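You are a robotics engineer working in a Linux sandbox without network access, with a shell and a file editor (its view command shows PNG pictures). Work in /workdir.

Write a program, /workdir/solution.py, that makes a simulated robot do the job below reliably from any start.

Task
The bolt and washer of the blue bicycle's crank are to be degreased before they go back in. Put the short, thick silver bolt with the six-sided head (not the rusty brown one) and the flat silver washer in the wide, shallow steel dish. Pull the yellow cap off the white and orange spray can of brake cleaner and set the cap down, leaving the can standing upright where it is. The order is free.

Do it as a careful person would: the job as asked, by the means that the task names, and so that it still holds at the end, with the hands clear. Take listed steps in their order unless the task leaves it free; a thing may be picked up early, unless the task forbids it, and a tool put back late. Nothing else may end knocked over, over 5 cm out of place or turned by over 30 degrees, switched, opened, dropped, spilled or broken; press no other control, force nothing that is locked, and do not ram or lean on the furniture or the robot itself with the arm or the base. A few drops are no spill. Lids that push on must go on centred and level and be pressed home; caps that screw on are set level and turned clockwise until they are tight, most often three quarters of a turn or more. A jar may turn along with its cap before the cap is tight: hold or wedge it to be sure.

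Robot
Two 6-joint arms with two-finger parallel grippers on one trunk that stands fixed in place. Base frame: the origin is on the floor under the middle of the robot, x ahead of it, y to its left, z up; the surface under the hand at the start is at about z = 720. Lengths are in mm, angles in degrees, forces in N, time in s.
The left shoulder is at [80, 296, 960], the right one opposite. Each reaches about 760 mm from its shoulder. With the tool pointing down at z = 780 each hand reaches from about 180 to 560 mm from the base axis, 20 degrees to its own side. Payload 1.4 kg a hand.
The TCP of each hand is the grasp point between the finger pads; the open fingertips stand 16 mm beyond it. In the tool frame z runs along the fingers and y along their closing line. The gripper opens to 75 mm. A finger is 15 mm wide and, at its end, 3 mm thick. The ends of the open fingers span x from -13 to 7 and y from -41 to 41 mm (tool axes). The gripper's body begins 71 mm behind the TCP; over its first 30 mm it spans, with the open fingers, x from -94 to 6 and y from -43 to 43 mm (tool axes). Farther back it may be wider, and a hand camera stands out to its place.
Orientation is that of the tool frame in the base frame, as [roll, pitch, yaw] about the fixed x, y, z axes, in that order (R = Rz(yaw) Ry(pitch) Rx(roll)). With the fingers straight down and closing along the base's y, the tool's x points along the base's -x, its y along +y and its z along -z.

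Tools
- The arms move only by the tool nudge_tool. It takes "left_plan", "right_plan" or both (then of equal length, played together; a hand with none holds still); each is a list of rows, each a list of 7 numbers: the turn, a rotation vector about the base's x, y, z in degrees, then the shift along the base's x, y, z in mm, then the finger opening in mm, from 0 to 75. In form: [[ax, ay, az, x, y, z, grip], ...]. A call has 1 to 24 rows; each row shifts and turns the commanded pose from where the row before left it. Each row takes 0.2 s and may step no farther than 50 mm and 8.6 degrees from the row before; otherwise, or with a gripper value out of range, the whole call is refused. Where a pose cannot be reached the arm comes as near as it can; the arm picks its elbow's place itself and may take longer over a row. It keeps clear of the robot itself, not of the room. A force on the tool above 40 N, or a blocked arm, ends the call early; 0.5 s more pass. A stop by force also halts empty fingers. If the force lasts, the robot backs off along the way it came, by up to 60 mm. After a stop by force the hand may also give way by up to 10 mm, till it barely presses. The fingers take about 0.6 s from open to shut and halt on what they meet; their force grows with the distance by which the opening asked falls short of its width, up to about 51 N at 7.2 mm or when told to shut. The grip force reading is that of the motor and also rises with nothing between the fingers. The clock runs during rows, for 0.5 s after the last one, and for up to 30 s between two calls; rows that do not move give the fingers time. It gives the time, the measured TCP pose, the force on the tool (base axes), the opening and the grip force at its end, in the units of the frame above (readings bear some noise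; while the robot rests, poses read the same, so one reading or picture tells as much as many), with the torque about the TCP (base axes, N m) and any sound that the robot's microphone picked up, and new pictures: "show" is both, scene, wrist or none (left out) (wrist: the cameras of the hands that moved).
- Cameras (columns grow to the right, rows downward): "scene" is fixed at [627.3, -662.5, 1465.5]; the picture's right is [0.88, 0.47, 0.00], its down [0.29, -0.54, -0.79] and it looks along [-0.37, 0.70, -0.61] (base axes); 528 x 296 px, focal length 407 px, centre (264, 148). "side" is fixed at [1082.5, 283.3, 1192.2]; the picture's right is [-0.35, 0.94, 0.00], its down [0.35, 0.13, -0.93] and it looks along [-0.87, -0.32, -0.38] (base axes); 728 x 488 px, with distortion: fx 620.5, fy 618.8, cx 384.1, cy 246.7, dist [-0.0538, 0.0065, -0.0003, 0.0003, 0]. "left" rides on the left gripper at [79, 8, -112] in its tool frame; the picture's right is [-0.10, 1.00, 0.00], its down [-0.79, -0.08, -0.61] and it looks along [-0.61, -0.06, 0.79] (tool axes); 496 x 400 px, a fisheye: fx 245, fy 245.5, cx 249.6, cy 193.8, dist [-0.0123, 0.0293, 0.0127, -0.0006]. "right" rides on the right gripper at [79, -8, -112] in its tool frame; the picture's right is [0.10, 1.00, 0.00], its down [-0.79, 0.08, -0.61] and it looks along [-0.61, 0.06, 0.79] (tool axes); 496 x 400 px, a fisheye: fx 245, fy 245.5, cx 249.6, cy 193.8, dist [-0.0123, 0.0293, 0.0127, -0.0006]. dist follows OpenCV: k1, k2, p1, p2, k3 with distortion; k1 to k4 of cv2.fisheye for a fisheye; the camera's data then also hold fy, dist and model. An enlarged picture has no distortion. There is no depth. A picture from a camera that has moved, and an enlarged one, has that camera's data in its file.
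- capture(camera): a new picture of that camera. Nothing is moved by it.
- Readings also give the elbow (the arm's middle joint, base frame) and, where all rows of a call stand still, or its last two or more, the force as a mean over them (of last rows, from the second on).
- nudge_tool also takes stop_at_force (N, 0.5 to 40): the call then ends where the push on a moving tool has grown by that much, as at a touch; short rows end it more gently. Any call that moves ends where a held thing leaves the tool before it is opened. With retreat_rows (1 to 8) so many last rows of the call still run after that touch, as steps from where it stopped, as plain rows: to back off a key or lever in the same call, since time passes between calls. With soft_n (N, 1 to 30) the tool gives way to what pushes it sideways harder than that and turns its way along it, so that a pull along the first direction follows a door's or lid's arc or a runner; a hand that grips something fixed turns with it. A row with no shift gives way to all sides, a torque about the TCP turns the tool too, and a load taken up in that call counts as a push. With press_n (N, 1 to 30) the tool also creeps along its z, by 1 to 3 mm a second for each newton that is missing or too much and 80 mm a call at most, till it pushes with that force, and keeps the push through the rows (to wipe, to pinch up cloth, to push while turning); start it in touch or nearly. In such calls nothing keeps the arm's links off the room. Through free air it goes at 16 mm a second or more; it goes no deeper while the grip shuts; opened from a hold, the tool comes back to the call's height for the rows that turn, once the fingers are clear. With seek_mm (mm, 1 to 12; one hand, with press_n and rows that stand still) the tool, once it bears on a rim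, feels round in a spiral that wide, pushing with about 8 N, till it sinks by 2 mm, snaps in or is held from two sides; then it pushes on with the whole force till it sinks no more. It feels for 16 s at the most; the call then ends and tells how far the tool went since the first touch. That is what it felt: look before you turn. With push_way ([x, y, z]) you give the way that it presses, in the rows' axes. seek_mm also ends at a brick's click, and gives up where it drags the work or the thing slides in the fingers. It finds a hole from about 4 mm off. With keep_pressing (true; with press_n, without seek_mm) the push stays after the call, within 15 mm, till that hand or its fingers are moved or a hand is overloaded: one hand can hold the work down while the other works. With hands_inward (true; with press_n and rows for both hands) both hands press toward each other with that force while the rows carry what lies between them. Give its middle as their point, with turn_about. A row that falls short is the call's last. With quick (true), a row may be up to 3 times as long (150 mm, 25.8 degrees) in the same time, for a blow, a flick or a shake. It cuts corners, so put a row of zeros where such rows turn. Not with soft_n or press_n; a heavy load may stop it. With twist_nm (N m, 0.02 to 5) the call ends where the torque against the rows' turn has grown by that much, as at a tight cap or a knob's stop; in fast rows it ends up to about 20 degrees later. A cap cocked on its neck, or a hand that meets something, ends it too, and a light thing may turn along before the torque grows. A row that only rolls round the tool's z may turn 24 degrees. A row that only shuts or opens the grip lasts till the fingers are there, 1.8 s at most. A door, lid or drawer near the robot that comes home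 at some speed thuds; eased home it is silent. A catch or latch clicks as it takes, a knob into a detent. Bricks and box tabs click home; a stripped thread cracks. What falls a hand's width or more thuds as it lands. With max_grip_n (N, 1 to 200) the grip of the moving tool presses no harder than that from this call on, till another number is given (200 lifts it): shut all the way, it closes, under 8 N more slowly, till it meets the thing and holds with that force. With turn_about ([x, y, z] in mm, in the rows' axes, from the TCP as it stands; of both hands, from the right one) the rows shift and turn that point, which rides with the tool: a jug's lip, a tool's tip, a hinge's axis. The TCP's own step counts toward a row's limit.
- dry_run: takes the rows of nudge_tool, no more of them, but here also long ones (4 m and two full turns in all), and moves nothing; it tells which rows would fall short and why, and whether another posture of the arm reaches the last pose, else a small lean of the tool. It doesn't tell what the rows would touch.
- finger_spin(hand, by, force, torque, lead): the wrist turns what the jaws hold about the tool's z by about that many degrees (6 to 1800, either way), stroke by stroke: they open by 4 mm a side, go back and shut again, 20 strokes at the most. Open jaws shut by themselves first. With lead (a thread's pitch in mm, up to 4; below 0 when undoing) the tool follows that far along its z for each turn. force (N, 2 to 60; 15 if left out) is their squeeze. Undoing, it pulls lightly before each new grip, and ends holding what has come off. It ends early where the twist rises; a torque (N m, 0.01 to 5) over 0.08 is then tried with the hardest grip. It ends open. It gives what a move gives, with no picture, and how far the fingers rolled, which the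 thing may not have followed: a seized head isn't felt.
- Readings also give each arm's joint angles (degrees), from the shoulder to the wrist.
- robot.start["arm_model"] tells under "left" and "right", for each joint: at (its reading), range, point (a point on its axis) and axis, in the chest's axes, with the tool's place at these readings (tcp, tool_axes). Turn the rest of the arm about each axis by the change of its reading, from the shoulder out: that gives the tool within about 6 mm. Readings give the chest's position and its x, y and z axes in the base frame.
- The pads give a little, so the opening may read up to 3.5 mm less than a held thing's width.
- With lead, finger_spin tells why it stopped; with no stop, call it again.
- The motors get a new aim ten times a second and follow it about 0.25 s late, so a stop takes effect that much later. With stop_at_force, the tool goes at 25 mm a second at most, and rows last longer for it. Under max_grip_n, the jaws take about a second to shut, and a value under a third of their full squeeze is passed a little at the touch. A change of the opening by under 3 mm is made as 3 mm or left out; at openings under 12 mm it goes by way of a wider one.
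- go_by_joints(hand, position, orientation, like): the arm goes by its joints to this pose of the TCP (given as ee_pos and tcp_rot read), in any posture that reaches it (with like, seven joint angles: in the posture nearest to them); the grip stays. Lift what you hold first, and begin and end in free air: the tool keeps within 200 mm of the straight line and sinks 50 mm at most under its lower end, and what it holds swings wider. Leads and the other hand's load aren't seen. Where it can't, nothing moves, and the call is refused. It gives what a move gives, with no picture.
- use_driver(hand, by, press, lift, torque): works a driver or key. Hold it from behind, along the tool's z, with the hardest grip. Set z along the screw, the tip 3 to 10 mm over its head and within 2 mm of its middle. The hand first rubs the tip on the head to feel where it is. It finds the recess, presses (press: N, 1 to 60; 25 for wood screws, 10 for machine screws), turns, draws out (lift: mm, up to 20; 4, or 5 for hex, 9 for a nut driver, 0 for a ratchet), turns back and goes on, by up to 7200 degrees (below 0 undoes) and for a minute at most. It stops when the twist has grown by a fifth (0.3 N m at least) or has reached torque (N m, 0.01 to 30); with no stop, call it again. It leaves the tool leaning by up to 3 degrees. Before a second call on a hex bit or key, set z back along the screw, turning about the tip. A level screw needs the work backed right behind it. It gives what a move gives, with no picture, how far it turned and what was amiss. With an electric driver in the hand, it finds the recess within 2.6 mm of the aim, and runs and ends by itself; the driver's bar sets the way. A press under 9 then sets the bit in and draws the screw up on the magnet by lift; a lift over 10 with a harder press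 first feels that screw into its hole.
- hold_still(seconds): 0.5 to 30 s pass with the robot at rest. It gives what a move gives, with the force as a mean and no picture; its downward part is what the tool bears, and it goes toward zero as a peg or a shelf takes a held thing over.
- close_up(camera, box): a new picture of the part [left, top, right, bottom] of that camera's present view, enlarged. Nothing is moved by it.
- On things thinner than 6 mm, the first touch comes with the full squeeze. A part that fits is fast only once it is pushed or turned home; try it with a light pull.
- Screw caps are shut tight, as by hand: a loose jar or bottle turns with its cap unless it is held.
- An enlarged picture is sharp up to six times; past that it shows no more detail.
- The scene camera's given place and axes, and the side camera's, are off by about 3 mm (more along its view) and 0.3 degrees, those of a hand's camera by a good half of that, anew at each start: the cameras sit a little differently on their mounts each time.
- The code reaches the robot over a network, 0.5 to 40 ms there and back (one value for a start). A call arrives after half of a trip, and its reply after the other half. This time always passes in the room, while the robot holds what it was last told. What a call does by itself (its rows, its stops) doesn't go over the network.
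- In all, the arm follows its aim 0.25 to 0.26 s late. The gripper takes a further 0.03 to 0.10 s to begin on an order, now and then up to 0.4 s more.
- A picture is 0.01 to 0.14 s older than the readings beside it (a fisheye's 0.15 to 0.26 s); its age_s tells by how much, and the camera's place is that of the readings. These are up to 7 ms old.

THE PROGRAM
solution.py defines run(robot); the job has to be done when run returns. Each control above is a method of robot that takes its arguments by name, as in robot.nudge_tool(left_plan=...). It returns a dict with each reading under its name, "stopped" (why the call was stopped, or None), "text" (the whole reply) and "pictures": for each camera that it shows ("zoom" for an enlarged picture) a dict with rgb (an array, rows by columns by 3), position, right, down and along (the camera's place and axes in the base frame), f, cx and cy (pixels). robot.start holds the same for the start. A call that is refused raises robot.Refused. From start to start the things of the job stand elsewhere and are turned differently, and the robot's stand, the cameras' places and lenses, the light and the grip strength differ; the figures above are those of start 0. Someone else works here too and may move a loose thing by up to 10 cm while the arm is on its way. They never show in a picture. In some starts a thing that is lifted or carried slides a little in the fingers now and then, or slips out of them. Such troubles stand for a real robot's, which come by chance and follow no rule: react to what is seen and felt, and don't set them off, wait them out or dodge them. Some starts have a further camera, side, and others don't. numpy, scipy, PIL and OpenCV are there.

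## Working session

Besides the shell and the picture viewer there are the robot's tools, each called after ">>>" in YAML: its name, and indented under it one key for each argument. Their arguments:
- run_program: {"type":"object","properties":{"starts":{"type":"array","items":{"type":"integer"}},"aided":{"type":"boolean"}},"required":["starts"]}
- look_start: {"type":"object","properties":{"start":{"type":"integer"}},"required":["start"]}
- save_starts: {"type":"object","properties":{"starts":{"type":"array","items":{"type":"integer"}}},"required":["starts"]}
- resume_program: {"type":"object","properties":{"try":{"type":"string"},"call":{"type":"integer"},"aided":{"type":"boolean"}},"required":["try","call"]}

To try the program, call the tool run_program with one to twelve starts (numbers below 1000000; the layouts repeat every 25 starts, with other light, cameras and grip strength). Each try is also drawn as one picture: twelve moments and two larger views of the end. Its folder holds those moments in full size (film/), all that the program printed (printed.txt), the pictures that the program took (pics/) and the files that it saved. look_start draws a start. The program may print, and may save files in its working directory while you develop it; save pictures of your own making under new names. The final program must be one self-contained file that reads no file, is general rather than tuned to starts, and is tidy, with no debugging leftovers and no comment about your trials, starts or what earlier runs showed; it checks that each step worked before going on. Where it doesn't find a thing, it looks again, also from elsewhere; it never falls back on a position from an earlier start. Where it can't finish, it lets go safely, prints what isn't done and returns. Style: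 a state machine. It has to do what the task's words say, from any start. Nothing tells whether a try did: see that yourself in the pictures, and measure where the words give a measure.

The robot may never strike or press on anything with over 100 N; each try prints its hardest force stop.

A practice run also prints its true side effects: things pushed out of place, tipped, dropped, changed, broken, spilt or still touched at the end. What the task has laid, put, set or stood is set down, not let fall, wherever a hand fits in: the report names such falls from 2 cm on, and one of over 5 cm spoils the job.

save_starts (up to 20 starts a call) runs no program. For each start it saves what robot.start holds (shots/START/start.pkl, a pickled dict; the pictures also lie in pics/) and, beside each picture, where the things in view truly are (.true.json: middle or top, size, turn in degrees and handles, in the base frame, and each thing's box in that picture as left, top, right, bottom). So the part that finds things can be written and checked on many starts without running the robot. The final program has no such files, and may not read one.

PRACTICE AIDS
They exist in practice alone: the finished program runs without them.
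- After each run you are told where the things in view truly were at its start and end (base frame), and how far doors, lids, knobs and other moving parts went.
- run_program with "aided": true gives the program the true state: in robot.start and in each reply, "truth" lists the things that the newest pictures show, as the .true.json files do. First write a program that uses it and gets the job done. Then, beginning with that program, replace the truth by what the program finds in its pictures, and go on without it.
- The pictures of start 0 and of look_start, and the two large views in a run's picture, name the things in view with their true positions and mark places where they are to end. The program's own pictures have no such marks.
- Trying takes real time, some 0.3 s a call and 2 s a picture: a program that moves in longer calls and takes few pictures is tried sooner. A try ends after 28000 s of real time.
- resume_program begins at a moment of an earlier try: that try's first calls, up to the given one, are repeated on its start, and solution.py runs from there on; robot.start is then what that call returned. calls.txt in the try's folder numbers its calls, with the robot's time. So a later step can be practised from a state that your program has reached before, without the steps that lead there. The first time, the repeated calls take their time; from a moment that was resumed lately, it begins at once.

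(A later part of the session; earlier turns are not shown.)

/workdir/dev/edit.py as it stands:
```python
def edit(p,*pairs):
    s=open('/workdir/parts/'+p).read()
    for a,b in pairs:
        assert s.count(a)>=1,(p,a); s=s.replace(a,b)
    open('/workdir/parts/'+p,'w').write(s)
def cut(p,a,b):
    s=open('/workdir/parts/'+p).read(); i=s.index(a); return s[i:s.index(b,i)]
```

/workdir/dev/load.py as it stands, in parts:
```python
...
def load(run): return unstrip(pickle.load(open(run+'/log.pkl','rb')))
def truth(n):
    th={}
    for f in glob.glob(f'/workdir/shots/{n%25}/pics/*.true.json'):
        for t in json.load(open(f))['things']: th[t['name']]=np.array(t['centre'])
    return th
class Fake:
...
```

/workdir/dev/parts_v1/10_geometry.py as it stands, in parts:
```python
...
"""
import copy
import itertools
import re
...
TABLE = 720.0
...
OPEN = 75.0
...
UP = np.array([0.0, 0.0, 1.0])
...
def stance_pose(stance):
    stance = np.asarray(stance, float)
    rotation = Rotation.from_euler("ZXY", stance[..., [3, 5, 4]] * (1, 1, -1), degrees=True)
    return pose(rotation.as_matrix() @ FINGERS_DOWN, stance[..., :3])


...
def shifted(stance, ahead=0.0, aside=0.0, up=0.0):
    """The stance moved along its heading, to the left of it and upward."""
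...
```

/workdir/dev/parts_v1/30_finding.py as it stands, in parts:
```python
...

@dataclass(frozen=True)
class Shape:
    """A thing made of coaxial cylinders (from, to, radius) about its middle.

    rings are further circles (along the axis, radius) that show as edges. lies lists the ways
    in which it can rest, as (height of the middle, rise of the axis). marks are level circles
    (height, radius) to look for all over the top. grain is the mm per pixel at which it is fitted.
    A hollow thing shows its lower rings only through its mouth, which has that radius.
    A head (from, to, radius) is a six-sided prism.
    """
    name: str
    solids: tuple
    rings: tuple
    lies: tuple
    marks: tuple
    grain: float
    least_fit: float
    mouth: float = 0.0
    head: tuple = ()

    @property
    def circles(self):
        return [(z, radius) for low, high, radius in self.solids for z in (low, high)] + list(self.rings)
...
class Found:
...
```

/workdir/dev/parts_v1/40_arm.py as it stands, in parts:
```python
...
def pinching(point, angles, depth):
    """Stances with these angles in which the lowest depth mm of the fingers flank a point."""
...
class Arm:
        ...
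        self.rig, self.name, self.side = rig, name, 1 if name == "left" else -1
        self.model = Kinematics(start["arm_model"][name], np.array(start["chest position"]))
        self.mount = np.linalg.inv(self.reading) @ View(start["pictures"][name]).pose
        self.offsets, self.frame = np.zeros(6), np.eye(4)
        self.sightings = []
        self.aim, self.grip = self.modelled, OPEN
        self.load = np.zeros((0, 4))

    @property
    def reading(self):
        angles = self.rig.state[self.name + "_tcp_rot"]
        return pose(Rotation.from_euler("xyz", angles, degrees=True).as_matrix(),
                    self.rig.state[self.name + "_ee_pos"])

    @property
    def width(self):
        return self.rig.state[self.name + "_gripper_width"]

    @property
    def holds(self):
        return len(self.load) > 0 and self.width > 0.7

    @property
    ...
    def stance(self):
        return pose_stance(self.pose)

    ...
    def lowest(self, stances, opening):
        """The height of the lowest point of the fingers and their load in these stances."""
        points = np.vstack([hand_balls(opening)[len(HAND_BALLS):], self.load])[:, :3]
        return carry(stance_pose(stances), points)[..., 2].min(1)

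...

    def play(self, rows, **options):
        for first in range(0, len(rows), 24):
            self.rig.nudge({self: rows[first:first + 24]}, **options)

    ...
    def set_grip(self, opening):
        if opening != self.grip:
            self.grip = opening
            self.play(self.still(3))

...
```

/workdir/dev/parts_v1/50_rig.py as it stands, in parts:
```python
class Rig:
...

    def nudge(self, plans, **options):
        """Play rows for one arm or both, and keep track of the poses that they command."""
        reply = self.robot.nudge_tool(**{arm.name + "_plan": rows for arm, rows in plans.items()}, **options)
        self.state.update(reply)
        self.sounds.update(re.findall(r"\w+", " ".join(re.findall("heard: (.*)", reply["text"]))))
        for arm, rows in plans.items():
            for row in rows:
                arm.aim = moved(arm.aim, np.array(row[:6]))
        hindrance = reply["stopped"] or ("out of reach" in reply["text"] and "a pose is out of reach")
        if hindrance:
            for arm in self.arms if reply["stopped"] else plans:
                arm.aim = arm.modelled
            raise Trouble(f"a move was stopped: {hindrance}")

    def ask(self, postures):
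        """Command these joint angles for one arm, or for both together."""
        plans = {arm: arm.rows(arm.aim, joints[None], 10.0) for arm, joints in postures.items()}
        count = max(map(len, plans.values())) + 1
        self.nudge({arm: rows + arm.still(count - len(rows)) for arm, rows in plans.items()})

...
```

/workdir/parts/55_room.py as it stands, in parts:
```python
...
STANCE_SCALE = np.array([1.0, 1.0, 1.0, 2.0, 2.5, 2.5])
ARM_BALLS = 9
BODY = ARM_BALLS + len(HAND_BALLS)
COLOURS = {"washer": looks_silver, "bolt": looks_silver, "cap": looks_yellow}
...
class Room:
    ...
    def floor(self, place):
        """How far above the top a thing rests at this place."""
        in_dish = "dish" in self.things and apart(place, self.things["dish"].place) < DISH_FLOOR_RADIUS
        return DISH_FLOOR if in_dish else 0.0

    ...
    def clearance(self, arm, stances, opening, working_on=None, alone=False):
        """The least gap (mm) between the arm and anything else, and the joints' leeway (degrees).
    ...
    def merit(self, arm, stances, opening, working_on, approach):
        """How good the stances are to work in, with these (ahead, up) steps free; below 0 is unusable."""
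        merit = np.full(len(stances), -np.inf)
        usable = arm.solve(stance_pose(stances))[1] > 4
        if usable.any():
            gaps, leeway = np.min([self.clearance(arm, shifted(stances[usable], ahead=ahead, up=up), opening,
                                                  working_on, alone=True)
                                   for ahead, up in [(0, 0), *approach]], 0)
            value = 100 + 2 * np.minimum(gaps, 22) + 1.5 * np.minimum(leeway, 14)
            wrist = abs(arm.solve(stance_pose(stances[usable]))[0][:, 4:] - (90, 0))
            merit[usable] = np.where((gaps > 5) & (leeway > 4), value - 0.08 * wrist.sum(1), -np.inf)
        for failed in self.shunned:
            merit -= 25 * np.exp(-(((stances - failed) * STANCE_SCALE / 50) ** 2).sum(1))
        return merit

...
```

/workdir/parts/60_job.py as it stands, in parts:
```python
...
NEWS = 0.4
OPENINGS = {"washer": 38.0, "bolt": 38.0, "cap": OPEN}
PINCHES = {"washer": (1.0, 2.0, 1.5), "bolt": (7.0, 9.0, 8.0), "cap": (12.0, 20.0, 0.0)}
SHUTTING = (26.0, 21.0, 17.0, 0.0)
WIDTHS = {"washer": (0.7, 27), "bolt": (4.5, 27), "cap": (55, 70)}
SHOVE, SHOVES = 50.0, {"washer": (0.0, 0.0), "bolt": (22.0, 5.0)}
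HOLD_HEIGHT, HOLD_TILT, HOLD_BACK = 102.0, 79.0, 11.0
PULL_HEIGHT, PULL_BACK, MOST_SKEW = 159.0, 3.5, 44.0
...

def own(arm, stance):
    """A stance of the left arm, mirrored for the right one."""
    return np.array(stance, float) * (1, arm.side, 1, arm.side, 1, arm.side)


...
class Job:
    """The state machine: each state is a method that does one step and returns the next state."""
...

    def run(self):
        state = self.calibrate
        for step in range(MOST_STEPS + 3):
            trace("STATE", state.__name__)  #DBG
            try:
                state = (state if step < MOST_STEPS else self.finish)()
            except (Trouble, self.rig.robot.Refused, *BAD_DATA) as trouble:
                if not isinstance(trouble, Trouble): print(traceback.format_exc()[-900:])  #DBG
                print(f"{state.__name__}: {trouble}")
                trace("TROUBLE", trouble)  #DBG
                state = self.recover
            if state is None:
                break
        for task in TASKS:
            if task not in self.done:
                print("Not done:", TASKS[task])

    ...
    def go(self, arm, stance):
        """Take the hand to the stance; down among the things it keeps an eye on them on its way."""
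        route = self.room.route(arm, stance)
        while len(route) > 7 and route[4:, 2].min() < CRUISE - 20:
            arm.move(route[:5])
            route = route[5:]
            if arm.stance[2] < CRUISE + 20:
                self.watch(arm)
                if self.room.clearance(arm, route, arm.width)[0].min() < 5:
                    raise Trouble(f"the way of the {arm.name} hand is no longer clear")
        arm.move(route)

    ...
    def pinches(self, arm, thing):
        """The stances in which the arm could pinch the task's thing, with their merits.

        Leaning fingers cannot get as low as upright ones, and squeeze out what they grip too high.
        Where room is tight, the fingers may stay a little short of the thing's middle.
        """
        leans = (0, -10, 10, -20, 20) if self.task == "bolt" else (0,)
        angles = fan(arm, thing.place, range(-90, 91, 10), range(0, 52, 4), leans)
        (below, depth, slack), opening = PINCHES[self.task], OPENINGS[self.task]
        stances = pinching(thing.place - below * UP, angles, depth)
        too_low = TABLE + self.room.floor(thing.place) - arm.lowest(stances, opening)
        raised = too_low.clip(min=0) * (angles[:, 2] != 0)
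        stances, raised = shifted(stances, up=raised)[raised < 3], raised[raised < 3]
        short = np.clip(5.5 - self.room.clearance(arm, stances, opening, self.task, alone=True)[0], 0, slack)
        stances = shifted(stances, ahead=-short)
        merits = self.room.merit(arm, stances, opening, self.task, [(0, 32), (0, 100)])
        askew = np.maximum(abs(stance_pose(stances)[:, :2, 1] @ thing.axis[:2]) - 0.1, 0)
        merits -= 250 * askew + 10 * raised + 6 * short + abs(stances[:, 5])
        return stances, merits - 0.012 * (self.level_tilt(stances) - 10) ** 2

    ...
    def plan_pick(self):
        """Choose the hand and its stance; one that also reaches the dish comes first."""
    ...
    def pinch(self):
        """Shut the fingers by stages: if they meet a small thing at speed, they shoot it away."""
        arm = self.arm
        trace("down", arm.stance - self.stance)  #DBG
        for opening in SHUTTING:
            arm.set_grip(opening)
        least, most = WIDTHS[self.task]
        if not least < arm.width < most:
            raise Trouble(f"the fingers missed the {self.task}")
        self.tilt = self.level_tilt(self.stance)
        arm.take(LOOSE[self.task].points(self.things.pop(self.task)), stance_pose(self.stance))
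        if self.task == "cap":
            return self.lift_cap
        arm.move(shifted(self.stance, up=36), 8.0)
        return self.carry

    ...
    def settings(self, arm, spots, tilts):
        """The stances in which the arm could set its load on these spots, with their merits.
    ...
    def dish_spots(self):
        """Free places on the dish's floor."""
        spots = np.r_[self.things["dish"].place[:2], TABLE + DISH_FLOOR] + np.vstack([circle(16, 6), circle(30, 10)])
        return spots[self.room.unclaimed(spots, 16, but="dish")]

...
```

View /tmp/v.png

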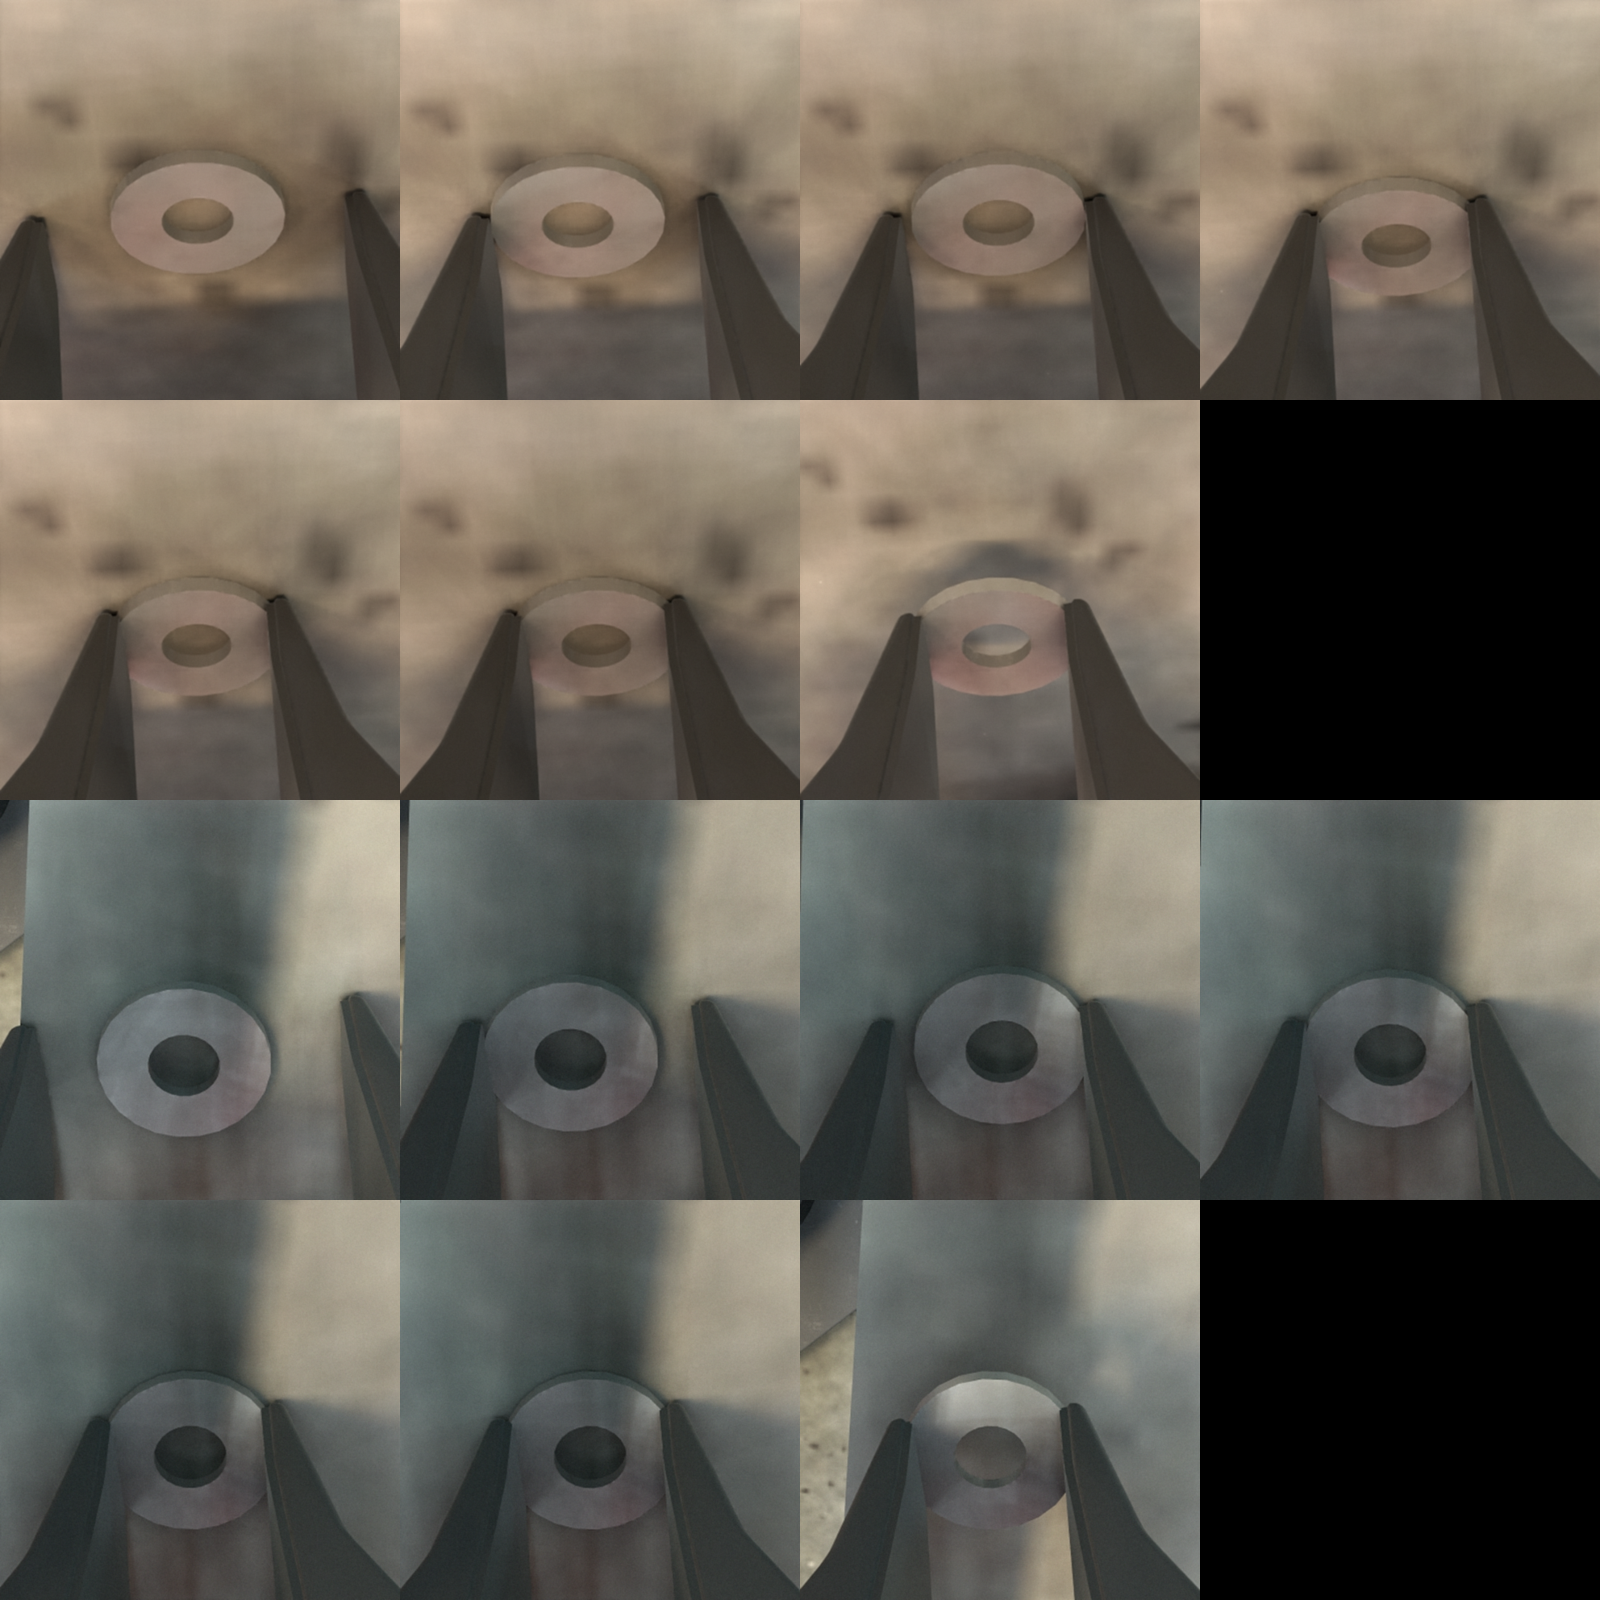

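```bash
cd /workdir && cat > /tmp/ed.py <<'EOF'
exec(open('dev/edit.py').read())
edit('10_geometry.py',('import copy\n','import contextlib\nimport copy\n'))
edit('60_job.py',
(cut('60_job.py','OPENINGS = {','HOLD_HEIGHT,'),
 '''SHUTTING = (26.0, 21.0, 17.0, 0.0)
SHOVE, SHOVES = 50.0, {"washer": (0.0, 0.0), "bolt": (22.0, 5.0)}
'''),
('''def own(arm, stance):''','''@dataclass(frozen=True)
class Grasp:
    """How a thing is pinched.

    The fingers come down with this opening till their lowest depth mm flank the point that lies
    so far below its middle, or fall short of that by slack at most. Up to sure_tilt they hold it
    by more than a corner, and shut on it they stand between the two widths.
    """
    opening: float
    below: float
    depth: float
    slack: float
    sure_tilt: float
    widths: tuple


GRASPS = {"washer": Grasp(38.0, 1.0, 2.0, 1.5, 12.0, (0.7, 27.0)),
          "bolt": Grasp(38.0, 7.0, 9.0, 8.0, 90.0, (4.5, 27.0)),
          "cap": Grasp(OPEN, 12.0, 20.0, 0.0, 90.0, (55.0, 70.0))}


def own(arm, stance):'''),
('''    def run(self):
        state = self.calibrate
''','''    @property
    def grasp(self):
        return GRASPS[self.task]

    def run(self):
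        state = self.calibrate
'''),
('''        Where room is tight, the fingers may stay a little short of the thing's middle.
''',''),
('''        leans = (0, -10, 10, -20, 20) if self.task == "bolt" else (0,)
''','''        grasp, leans = self.grasp, (0, -10, 10, -20, 20) if self.task == "bolt" else (0,)
'''),
(cut('60_job.py','        (below, depth, slack), opening =','        return stances, merits - 0.012'),
'''        stances = pinching(thing.place - grasp.below * UP, angles, grasp.depth)
        too_low = TABLE + self.room.floor(thing.place) - arm.lowest(stances, grasp.opening)
        raised = too_low.clip(min=0) * (angles[:, 2] != 0)
        stances, raised = shifted(stances, up=raised)[raised < 3], raised[raised < 3]
        gaps = self.room.clearance(arm, stances, grasp.opening, self.task, alone=True)[0]
        short = np.clip(LEAST_GAP + 0.5 - gaps, 0, grasp.slack)
        stances = shifted(stances, ahead=-short)
        merits = self.room.merit(arm, stances, grasp.opening, self.task, [(0, 32), (0, 100)])
        askew = np.maximum(abs(stance_pose(stances)[:, :2, 1] @ thing.axis[:2]) - 0.1, 0)
        merits -= 250 * askew + 10 * raised + 6 * short + abs(stances[:, 5]) + 25 * (stances[:, 4] > grasp.sure_tilt)
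'''),
('OPENINGS[self.task]','self.grasp.opening'),
('least, most = WIDTHS[self.task]','least, most = self.grasp.widths'),
('''        """Shut the fingers by stages: if they meet a small thing at speed, they shoot it away."""
''','''        """Shut the fingers by stages, lest they shoot a small thing away.

        The robot may take a thing that settles between them for lost; the width tells whether it is.
        """
'''),
('''            arm.set_grip(opening)
        least''','''            with contextlib.suppress(Trouble):
                arm.set_grip(opening)
        least'''),
('[0].min() < 5:','[0].min() < LEAST_GAP:'),
)
edit('55_room.py',('ARM_BALLS = 9\n','LEAST_GAP = 5.0\nARM_BALLS = 9\n'),('(gaps > 5) & (leeway > 4)','(gaps > LEAST_GAP) & (leeway > 4)'))
edit('40_arm.py',('def play(self, rows, **options):','def play(self, rows):'),('rows[first:first + 24]}, **options)','rows[first:first + 24]})'))
edit('50_rig.py',('def nudge(self, plans, **options):','def nudge(self, plans):'),('plans.items()}, **options)','plans.items()})'))
EOF
python3 /tmp/ed.py && grep -n "OPENINGS\|PINCHES\|WIDTHS\|options)" parts/* dev/e8.py dev/e13.py; dev/build.sh; cat dev/load.py; cat > dev/plans.py <<'EOF'
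exec(open('dev/load.py').read())
def trace(*a): pass
def keep(*a,**k): pass
for n in range(25):
    t=truth(n); J=Job(Fake(n))
    if not all(k in t for k in ('brake cleaner can','parts dish','22 mm washer','crank bolt')): print(n,'?'); continue
    J.things['can']=Found(np.r_[t['brake cleaner can'][:2],808],UP,1.); J.things['dish']=Found(np.r_[t['parts dish'][:2],762],UP,1.)
    J.things['washer']=Found(np.r_[t['22 mm washer'][:2],721],UP,1.); J.things['bolt']=Found(np.r_[t['crank bolt'][:2],735.5],UP,1.)
    out=[]
    for task in ('washer','bolt'):
        J.task=task; t0=time.time(); s=J.plan_pick()
        g,l=J.room.clearance(J.arm,J.stance,38,task,alone=True)
        ends,m=J.settings(J.arm,J.dish_spots(),range(0,51,5)); ok=np.isfinite(m)&(abs(ends[:,4]-J.stance[4])<=25)
        out.append('%s %s %s gap %.0f leeway %.0f dish %d  %.1fs'%(task,J.arm.name,J.stance.round(),g[0],l[0],ok.any(),time.time()-t0))
    print(n,*out,sep=' | ',flush=True)
EOF
python3 dev/plans.py
```

```text
1965 solution.py
import glob,pickle,json,time,sys
def trace(*a): pass
for f in sorted(glob.glob('/workdir/parts/*.py')): exec(compile(open(f).read(),f,'exec'))
exec(open('/workdir/dev/mont.py').read().split("if __name__")[0])
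np.set_printoptions(suppress=True,linewidth=200,precision=2)
def unstrip(o):
    if isinstance(o,tuple) and len(o)==2 and isinstance(o[0],str) and o[0]=='View':
        v=View.__new__(View); v.__dict__.update(o[1]); return v
    if isinstance(o,dict): return {k:unstrip(v) for k,v in o.items()}
    if isinstance(o,list): return [unstrip(v) for v in o]
    return o
def load(run): return unstrip(pickle.load(open(run+'/log.pkl','rb')))
def truth(n):
    th={}
    for f in glob.glob(f'/workdir/shots/{n%25}/pics/*.true.json'):
        for t in json.load(open(f))['things']: th[t['name']]=np.array(t['centre'])
    return th
class Fake:
    def __init__(s,n): s.start=pickle.load(open(f'/workdir/shots/{n}/start.pkl','rb'))
0 | washer left [327.  11. 736. -47.   4.   0.] gap 55 leeway 33 dish 1  0.9s | bolt left [428. -77. 746. -46.  20.   0.] gap 47 leeway 19 dish 1  1.3s
1 | washer left [296. 190. 736. -25.   0.   0.] gap 25 leeway 48 dish 1  0.8s | bolt left [ 333. -280.  745.  -65.   44.    0.] gap 23 leeway 14 dish 1  1.1s
2 | washer left [415.  37. 736. -37.   4.   0.] gap 29 leeway 24 dish 1  0.9s | bolt right [ 353. -166.  745.   25.   44.    0.] gap 22 leeway 19 dish 1  1.0s
3 | washer left [288.   2. 736. -53.   4.   0.] gap 38 leeway 36 dish 1  0.9s | bolt left [ 485. -170.  745.  -48.   44.    0.] gap 23 leeway 16 dish 1  1.9s
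4 | washer left [309.  74. 736. -42.   4.   0.] gap 46 leeway 42 dish 1  1.4s | bolt left [ 376. -165.  746.  -56.   28.    0.] gap 46 leeway 19 dish 1  2.0s
5 | washer left [576.  37. 737. -17.  32.   0.] gap 31 leeway 18 dish 1  1.3s | bolt left [ 454. -179.  745.  -51.   40.    0.] gap 33 leeway 16 dish 1  2.0s
6 | washer left [371. 121. 737. -30.   8.   0.] gap 29 leeway 41 dish 1  1.3s | bolt left [ 390. -167.  746.  -55.   32.    0.] gap 46 leeway 21 dish 1  1.9s
7 | washer left [389.  15. 736. -41.   4.   0.] gap 63 leeway 25 dish 1  1.4s | bolt right [ 554. -218.  746.    9.   32.    0.] gap 46 leeway 35 dish 1  1.3s
8 | washer left [404. 141. 737.  15.  12.   0.] gap 21 leeway 41 dish 1  1.3s | bolt left [578. -40. 745. -44.  40. -10.] gap 22 leeway 13 dish 1  1.6s
9 | washer left [241. 158. 736. -78.   0.   0.] gap 20 leeway 38 dish 1  1.4s | bolt left [ 360. -144.  746.  -56.   24.    0.] gap 46 leeway 21 dish 1  1.9s
10 | washer left [435.  70. 736. -32.   4.   0.] gap 51 leeway 24 dish 1  1.4s | bolt right [ 558. -118.  745.   11.   16.   20.] gap 15 leeway 16 dish 0  1.2s
11 | washer left [470. 162. 736. -19.   4.   0.] gap 32 leeway 25 dish 1  1.3s | bolt left [ 417. -237.  745.  -56.   44.    0.] gap 23 leeway 13 dish 1  1.8s
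12 | washer left [396.  20. 736. -40.   4.   0.] gap 63 leeway 24 dish 1  1.4s | bolt right [ 531. -292.  746.    1.   32.    0.] gap 46 leeway 40 dish 1  1.3s
13 | washer left [437.  67. 736. -32.   4.   0.] gap 23 leeway 23 dish 1  1.4s | bolt left [479. -59. 746. -41.  28.   0.] gap 24 leeway 21 dish 1  2.1s
14 | washer left [298. 117. 736. -38.   4.   0.] gap 30 leeway 47 dish 1  1.4s | bolt left [ 403. -141.  746.  -52.   28.    0.] gap 46 leeway 20 dish 1  2.0s
15 | washer left [282. 104. 736. -41.   0.   0.] gap 24 leeway 46 dish 1  1.3s | bolt right [ 428. -261.  746.    6.   32.    0.] gap 46 leeway 42 dish 1  1.3s
16 | washer left [240. 152. 736. -79.   0.   0.] gap 19 leeway 39 dish 1  1.4s | bolt left [ 365. -111.  746.  -53.   20.    0.] gap 47 leeway 23 dish 1  2.2s
17 | washer left [298. 190. 736. -35.   4.   0.] gap 27 leeway 44 dish 1  1.4s | bolt left [ 371. -100.  746.  -52.   16.    0.] gap 47 leeway 20 dish 1  2.1s
18 | washer left [366.  93. 736. -34.   4.   0.] gap 30 leeway 37 dish 1  1.4s | bolt left [441. -44. 746. -42.  20.   0.] gap 42 leeway 23 dish 1  2.1s
19 | washer left [560.  57. 737. -26.  28.   0.] gap 39 leeway 21 dish 1  1.2s | bolt left [ 365. -220.  745.  -60.   36.    0.] gap 44 leeway 16 dish 1  1.8s
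20 | washer left [256. 164. 736. -65.   4.   0.] gap 23 leeway 37 dish 1  1.3s | bolt left [ 472. -112.  746.  -45.   32.    0.] gap 46 leeway 18 dish 1  1.8s
21 | washer left [352.  -5. 737. -66.   8.   0.] gap 23 leeway 31 dish 1  1.7s | bolt left [ 383. -115.  746.  -52.   20.    0.] gap 38 leeway 20 dish 1  2.5s
22 | washer left [386.  61. 737. -36.   8.   0.] gap 31 leeway 34 dish 1  1.3s | bolt left [ 328. -107.  746.  -57.   16.    0.] gap 47 leeway 25 dish 1  2.1s
23 | washer left [455. 143. 736. -22.   4.   0.] gap 25 leeway 27 dish 1  1.3s | bolt right [ 458. -279.  746.    3.   32.    0.] gap 46 leeway 49 dish 1  1.3s
24 | washer left [347.  35. 736.  17.   0.   0.] gap 25 leeway 34 dish 1  1.3s | bolt left [ 316. -244.  745.  -65.   36.    0.] gap 44 leeway 17 dish 1  1.9s
```

>>> run_program:
  starts: [216,217,218,219,220,221,222,223]

```text
start 216: the program ran to its end; ended at 319 s after 317 calls; force stops 0; side effects: none; picture: runs/061_start216/film.png
truly, at the start (base frame, mm): crank bolt middle [367.0, -114.0, 732.0], turned 153.0 degrees; parts dish middle [391.0, 223.0, 741.0], turned 125.0 degrees; 22 mm washer middle [240.0, 152.0, 721.0], turned 53.0 degrees; brake cleaner can middle [512.0, 63.0, 801.0], turned -120.0 degrees; open tin middle [280.0, -540.0, 757.0], turned -90.0 degrees; lid middle [512.0, 63.0, 873.0], turned -120.0 degrees; pedal middle [363.0, -691.0, 730.0], turned -10.0 degrees; pedal platform middle [360.0, -704.0, 730.0], turned to 0.0 degrees (shut 0.0, open 360.0); 13 mm spanner middle [591.0, -340.0, 723.0], turned -177.0 degrees; screwdriver middle [658.0, 160.0, 728.0], turned -152.0 degrees; red pliers middle [623.0, -292.0, 726.0], turned 2.0 degrees
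truly, at the end (base frame, mm): crank bolt middle [406.0, 222.0, 746.0], turned -168.0 degrees; parts dish middle [391.0, 223.0, 741.0], turned 125.0 degrees; 22 mm washer middle [374.0, 223.0, 735.0], turned 127.0 degrees; brake cleaner can middle [513.0, 64.0, 801.0], turned -121.0 degrees; open tin middle [280.0, -540.0, 757.0], turned -90.0 degrees; pedal middle [363.0, -691.0, 730.0], turned -10.0 degrees; 13 mm spanner middle [591.0, -340.0, 723.0], turned -177.0 degrees; pedal platform middle [360.0, -704.0, 730.0], turned to 0.0 degrees (shut 0.0, open 360.0); red pliers middle [623.0, -292.0, 726.0], turned 2.0 degrees; lid middle [404.0, 57.0, 743.0], turned -64.0 degrees; pliers handle middle [618.0, -270.0, 726.0], turned to 0.0 degrees (shut 0.0, open 28.0); grease brush middle [338.0, 748.0, 726.0], turned -6.0 degrees
truly, parts that move: pedal platform turns from 0 (shut) to 360 (open) degrees: 0 at the start, 0 to 0 on the way, 0 at the end; pliers handle turns from 0 (shut) to 28 (open) degrees: 0 at the start, 0 to 0 on the way, 0 at the end; pliers handle turns from 0 (shut) to 28 (open) degrees: 0 at the start, 0 to 0 on the way, 0 at the end; pliers handle turns from 0 (shut) to 28 (open) degrees: 0 at the start, 0 to 0 on the way, 0 at the end
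peak MB 322 calls 317, robot time 319, real 993, cpu 158

start 217: the program ran to its end; ended at 320 s after 307 calls; force stops 0; side effects: none; picture: runs/061_start217/film.png
truly, at the start (base frame, mm): crank bolt middle [373.0, -102.0, 732.0], turned -35.0 degrees; parts dish middle [398.0, 294.0, 741.0], turned -174.0 degrees; 22 mm washer middle [298.0, 190.0, 721.0], turned -32.0 degrees; brake cleaner can middle [531.0, 94.0, 801.0], turned -172.0 degrees; open tin middle [280.0, -540.0, 757.0], turned -90.0 degrees; lid middle [531.0, 94.0, 873.0], turned -172.0 degrees; pedal middle [363.0, -691.0, 730.0], turned -10.0 degrees; 13 mm spanner middle [591.0, -340.0, 723.0], turned -177.0 degrees; pedal platform middle [360.0, -704.0, 730.0], turned to 0.0 degrees (shut 0.0, open 360.0); screwdriver middle [658.0, 160.0, 728.0], turned -152.0 degrees; red pliers middle [623.0, -292.0, 726.0], turned 2.0 degrees; pliers handle middle [618.0, -270.0, 726.0], turned to 0.0 degrees (shut 0.0, open 28.0)
truly, at the end (base frame, mm): crank bolt middle [431.0, 294.0, 746.0], turned 16.0 degrees; parts dish middle [398.0, 294.0, 741.0], turned -174.0 degrees; 22 mm washer middle [382.0, 294.0, 735.0], turned -1.0 degrees; brake cleaner can middle [532.0, 95.0, 801.0], turned -172.0 degrees; open tin middle [280.0, -540.0, 757.0], turned -90.0 degrees; lid middle [527.0, 216.0, 743.0], turned -106.0 degrees; pedal middle [363.0, -691.0, 730.0], turned -10.0 degrees; 13 mm spanner middle [591.0, -340.0, 723.0], turned -177.0 degrees; pedal platform middle [360.0, -704.0, 730.0], turned to 0.0 degrees (shut 0.0, open 360.0); red pliers middle [623.0, -292.0, 726.0], turned 2.0 degrees; pliers handle middle [618.0, -270.0, 726.0], turned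 to 0.0 degrees (shut 0.0, open 28.0); grease brush middle [338.0, 748.0, 726.0], turned -6.0 degrees
truly, parts that move: pedal platform turns from 0 (shut) to 360 (open) degrees: 0 at the start, 0 to 0 on the way, 0 at the end; pliers handle turns from 0 (shut) to 28 (open) degrees: 0 at the start, 0 to 0 on the way, 0 at the end; pliers handle turns from 0 (shut) to 28 (open) degrees: 0 at the start, 0 to 0 on the way, 0 at the end; pliers handle turns from 0 (shut) to 28 (open) degrees: 0 at the start, 0 to 0 on the way, 0 at the end; twist shifter turns from 0 (shut) to 100 (open) degrees: 0 at the start, 0 to 0 on the way, 0 at the end
peak MB 325 calls 307, robot time 320, real 977, cpu 157

start 218: the program ran to its end; ended at 408 s after 383 calls; force stops 0; side effects: none; picture: runs/061_start218/film.png
truly, at the start (base frame, mm): crank bolt middle [444.0, -46.0, 732.0], turned -8.0 degrees; parts dish middle [472.0, 275.0, 741.0], turned 80.0 degrees; 22 mm washer middle [366.0, 93.0, 721.0], turned -11.0 degrees; brake cleaner can middle [535.0, 37.0, 801.0], turned -107.0 degrees; open tin middle [330.0, -540.0, 757.0], turned -90.0 degrees; lid middle [535.0, 37.0, 873.0], turned -107.0 degrees; pedal middle [413.0, -691.0, 730.0], turned -10.0 degrees; pedal platform middle [410.0, -704.0, 730.0], turned to 0.0 degrees (shut 0.0, open 360.0); 13 mm spanner middle [641.0, -340.0, 723.0], turned -177.0 degrees
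truly, at the end (base frame, mm): crank bolt middle [482.0, 286.0, 742.0], turned 21.0 degrees; parts dish middle [472.0, 275.0, 741.0], turned 80.0 degrees; 22 mm washer middle [457.0, 276.0, 735.0], turned -3.0 degrees; brake cleaner can middle [536.0, 37.0, 801.0], turned -107.0 degrees; open tin middle [330.0, -540.0, 757.0], turned -90.0 degrees; pedal middle [413.0, -691.0, 730.0], turned -10.0 degrees; lid middle [470.0, 114.0, 743.0], turned -30.0 degrees; pedal platform middle [410.0, -704.0, 730.0], turned to 0.0 degrees (shut 0.0, open 360.0); 13 mm spanner middle [641.0, -340.0, 723.0], turned -177.0 degrees; grease brush middle [388.0, 748.0, 726.0], turned -6.0 degrees
truly, parts that move: pedal platform turns from 0 (shut) to 360 (open) degrees: 0 at the start, 0 to 0 on the way, 0 at the end; pliers handle turns from 0 (shut) to 28 (open) degrees: 0 at the start, 0 to 0 on the way, 0 at the end; pliers handle turns from 0 (shut) to 28 (open) degrees: 0 at the start, 0 to 0 on the way, 0 at the end; pliers handle turns from 0 (shut) to 28 (open) degrees: 0 at the start, 0 to 0 on the way, 0 at the end; twist shifter turns from 0 (shut) to 100 (open) degrees: 0 at the start, 0 to 0 on the way, 0 at the end; bell lever turns from 0 (shut) to 35 (open) degrees: -0 at the start, -0 to -0 on the way, -0 at the end
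approach: the bolt is not where it was
peak MB 357 calls 383, robot time 408, real 1347, cpu 273

start 219: the program ran to its end; ended at 334 s after 322 calls; force stops 0; side effects: none; picture: runs/061_start219/film.png
truly, at the start (base frame, mm): crank bolt middle [368.0, -225.0, 732.0], turned 88.0 degrees; parts dish middle [538.0, 224.0, 741.0], turned 121.0 degrees; 22 mm washer middle [562.0, 56.0, 721.0], turned -1.0 degrees; brake cleaner can middle [459.0, -43.0, 801.0], turned 17.0 degrees; lid middle [459.0, -43.0, 873.0], turned 17.0 degrees
truly, at the end (base frame, mm): crank bolt middle [525.0, 223.0, 746.0], turned 137.0 degrees; parts dish middle [538.0, 224.0, 741.0], turned 121.0 degrees; 22 mm washer middle [561.0, 224.0, 735.0], turned -8.0 degrees; brake cleaner can middle [460.0, -42.0, 801.0], turned 18.0 degrees; open tin middle [380.0, -540.0, 757.0], turned -90.0 degrees; lid middle [439.0, -138.0, 743.0], turned -46.0 degrees; pedal middle [463.0, -691.0, 730.0], turned -10.0 degrees; pedal platform middle [460.0, -704.0, 730.0], turned to 0.0 degrees (shut 0.0, open 360.0)
truly, parts that move: pliers handle turns from 0 (shut) to 28 (open) degrees: 0 at the start, 0 to 0 on the way, 0 at the end; pliers handle turns from 0 (shut) to 28 (open) degrees: 0 at the start, 0 to 0 on the way, 0 at the end; pedal platform turns from 0 (shut) to 360 (open) degrees: 0 at the start, 0 to 0 on the way, 0 at the end; pliers handle turns from 0 (shut) to 28 (open) degrees: 0 at the start, 0 to 0 on the way, 0 at the end
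peak MB 324 calls 322, robot time 334, real 1046, cpu 179

start 220: the program ran to its end; ended at 333 s after 319 calls; force stops 0; side effects: none; picture: runs/061_start220/film.png
truly, at the start (base frame, mm): crank bolt middle [476.0, -116.0, 732.0], turned -126.0 degrees; parts dish middle [469.0, 306.0, 741.0], turned 105.0 degrees; 22 mm washer middle [256.0, 164.0, 721.0], turned 77.0 degrees; brake cleaner can middle [546.0, 83.0, 801.0], turned 6.0 degrees; open tin middle [280.0, -490.0, 757.0], turned -90.0 degrees; lid middle [546.0, 83.0, 873.0], turned 6.0 degrees; pedal middle [363.0, -641.0, 730.0], turned -10.0 degrees; pedal platform middle [360.0, -654.0, 730.0], turned to 0.0 degrees (shut 0.0, open 360.0); 13 mm spanner middle [591.0, -290.0, 723.0], turned -177.0 degrees; red pliers middle [623.0, -242.0, 726.0], turned 2.0 degrees
truly, at the end (base frame, mm): crank bolt middle [491.0, 311.0, 746.0], turned -80.0 degrees; parts dish middle [469.0, 306.0, 741.0], turned 105.0 degrees; 22 mm washer middle [454.0, 308.0, 735.0], turned 121.0 degrees; brake cleaner can middle [546.0, 83.0, 801.0], turned 6.0 degrees; open tin middle [280.0, -490.0, 757.0], turned -90.0 degrees; pedal middle [363.0, -641.0, 730.0], turned -10.0 degrees; pedal platform middle [360.0, -654.0, 730.0], turned to 0.0 degrees (shut 0.0, open 360.0); lid middle [468.0, 138.0, 743.0], turned 60.0 degrees; 13 mm spanner middle [591.0, -290.0, 723.0], turned -177.0 degrees; red pliers middle [623.0, -242.0, 726.0], turned 2.0 degrees
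truly, parts that move: pedal platform turns from 0 (shut) to 360 (open) degrees: 0 at the start, 0 to 0 on the way, 0 at the end; pliers handle turns from 0 (shut) to 28 (open) degrees: 0 at the start, 0 to 0 on the way, 0 at the end; pliers handle turns from 0 (shut) to 28 (open) degrees: 0 at the start, 0 to 0 on the way, 0 at the end; pliers handle turns from 0 (shut) to 28 (open) degrees: 0 at the start, 0 to 0 on the way, 0 at the end
peak MB 320 calls 319, robot time 333, real 1020, cpu 159

start 221: the program ran to its end; ended at 318 s after 304 calls; force stops 0; side effects: none; picture: runs/061_start221/film.png
truly, at the start (base frame, mm): crank bolt middle [385.0, -118.0, 732.0], turned 75.0 degrees; parts dish middle [383.0, 126.0, 741.0], turned 74.0 degrees; 22 mm washer middle [352.0, -5.0, 721.0], turned -14.0 degrees; brake cleaner can middle [488.0, -57.0, 801.0], turned 122.0 degrees; lid middle [488.0, -57.0, 873.0], turned 122.0 degrees; screwdriver middle [658.0, 110.0, 728.0], turned -152.0 degrees
truly, at the end (base frame, mm): crank bolt middle [402.0, 125.0, 746.0], turned 100.0 degrees; parts dish middle [383.0, 126.0, 741.0], turned 74.0 degrees; 22 mm washer middle [365.0, 127.0, 735.0], turned 31.0 degrees; brake cleaner can middle [488.0, -57.0, 801.0], turned 122.0 degrees; open tin middle [280.0, -590.0, 757.0], turned -90.0 degrees; lid middle [460.0, -194.0, 743.0], turned 55.0 degrees; grease brush middle [338.0, 698.0, 726.0], turned -6.0 degrees; 13 mm spanner middle [591.0, -390.0, 723.0], turned -177.0 degrees; red pliers middle [622.0, -342.0, 726.0], turned 2.0 degrees; pliers handle middle [618.0, -320.0, 726.0], turned to 0.0 degrees (shut 0.0, open 28.0); pedal middle [363.0, -741.0, 730.0], turned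 -10.0 degrees; pedal platform middle [360.0, -754.0, 730.0], turned to 0.0 degrees (shut 0.0, open 360.0); black pliers middle [625.0, -275.0, 725.0], turned 10.0 degrees
truly, parts that move: pliers handle turns from 0 (shut) to 28 (open) degrees: 0 at the start, 0 to 0 on the way, 0 at the end; pliers handle turns from 0 (shut) to 28 (open) degrees: 0 at the start, 0 to 0 on the way, 0 at the end; pliers handle turns from 0 (shut) to 28 (open) degrees: 0 at the start, 0 to 0 on the way, 0 at the end; pedal platform turns from 0 (shut) to 360 (open) degrees: 0 at the start, 0 to 0 on the way, 0 at the end
peak MB 321 calls 304, robot time 318, real 1008, cpu 161

start 222: the program ran to its end; ended at 333 s after 320 calls; force stops 0; side effects: none; picture: runs/061_start222/film.png
truly, at the start (base frame, mm): crank bolt middle [330.0, -110.0, 732.0], turned -2.0 degrees; parts dish middle [398.0, 254.0, 741.0], turned -30.0 degrees; 22 mm washer middle [386.0, 61.0, 721.0], turned 79.0 degrees; brake cleaner can middle [484.0, -73.0, 801.0], turned 123.0 degrees; lid middle [484.0, -73.0, 873.0], turned 123.0 degrees
truly, at the end (base frame, mm): crank bolt middle [421.0, 255.0, 746.0], turned 46.0 degrees; parts dish middle [398.0, 254.0, 741.0], turned -30.0 degrees; 22 mm washer middle [383.0, 255.0, 735.0], turned 112.0 degrees; brake cleaner can middle [484.0, -74.0, 801.0], turned 123.0 degrees; open tin middle [280.0, -540.0, 757.0], turned -90.0 degrees; lid middle [447.0, -178.0, 743.0], turned 47.0 degrees; pedal middle [363.0, -691.0, 730.0], turned -10.0 degrees; 13 mm spanner middle [591.0, -340.0, 723.0], turned -177.0 degrees; pedal platform middle [360.0, -704.0, 730.0], turned to 0.0 degrees (shut 0.0, open 360.0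); red pliers middle [623.0, -292.0, 726.0], turned 2.0 degrees; pliers handle middle [618.0, -270.0, 726.0], turned to 0.0 degrees (shut 0.0, open 28.0); grease brush middle [338.0, 748.0, 726.0], turned -6.0 degrees
truly, parts that move: pliers handle turns from 0 (shut) to 28 (open) degrees: 0 at the start, 0 to 0 on the way, 0 at the end; pliers handle turns from 0 (shut) to 28 (open) degrees: 0 at the start, 0 to 0 on the way, 0 at the end; pedal platform turns from 0 (shut) to 360 (open) degrees: 0 at the start, 0 to 0 on the way, 0 at the end; pliers handle turns from 0 (shut) to 28 (open) degrees: 0 at the start, 0 to 0 on the way, 0 at the end
peak MB 323 calls 320, robot time 333, real 1054, cpu 167

start 223: the program ran to its end; ended at 430 s after 394 calls; force stops 0; side effects: none; picture: runs/061_start223/film.png
truly, at the start (base frame, mm): crank bolt middle [463.0, -279.0, 732.0], turned 71.0 degrees; parts dish middle [429.0, 279.0, 741.0], turned 6.0 degrees; 22 mm washer middle [455.0, 143.0, 721.0], turned 119.0 degrees; brake cleaner can middle [447.0, -82.0, 801.0], turned -103.0 degrees; open tin middle [330.0, -540.0, 757.0], turned -90.0 degrees; lid middle [447.0, -82.0, 873.0], turned -103.0 degrees; pedal middle [413.0, -691.0, 730.0], turned -10.0 degrees; pedal platform middle [410.0, -704.0, 730.0], turned to 0.0 degrees (shut 0.0, open 360.0)
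truly, at the end (base frame, mm): crank bolt middle [461.0, 278.0, 746.0], turned 161.0 degrees; parts dish middle [429.0, 279.0, 741.0], turned 6.0 degrees; 22 mm washer middle [418.0, 280.0, 735.0], turned 118.0 degrees; brake cleaner can middle [448.0, -83.0, 801.0], turned -103.0 degrees; open tin middle [330.0, -540.0, 757.0], turned -90.0 degrees; lid middle [406.0, -179.0, 743.0], turned -171.0 degrees; pedal middle [413.0, -691.0, 730.0], turned -10.0 degrees; pedal platform middle [410.0, -704.0, 730.0], turned to 0.0 degrees (shut 0.0, open 360.0); 13 mm spanner middle [641.0, -340.0, 723.0], turned -177.0 degrees; grease brush middle [388.0, 748.0, 726.0], turned -6.0 degrees
truly, parts that move: pedal platform turns from 0 (shut) to 360 (open) degrees: 0 at the start, 0 to 0 on the way, 0 at the end; pliers handle turns from 0 (shut) to 28 (open) degrees: 0 at the start, 0 to 0 on the way, 0 at the end; pliers handle turns from 0 (shut) to 28 (open) degrees: 0 at the start, 0 to 0 on the way, 0 at the end; pliers handle turns from 0 (shut) to 28 (open) degrees: 0 at the start, 0 to 0 on the way, 0 at the end; twist shifter turns from 0 (shut) to 100 (open) degrees: 0 at the start, 0 to 0 on the way, 0 at the end
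peak MB 325 calls 394, robot time 430, real 1322, cpu 232
```

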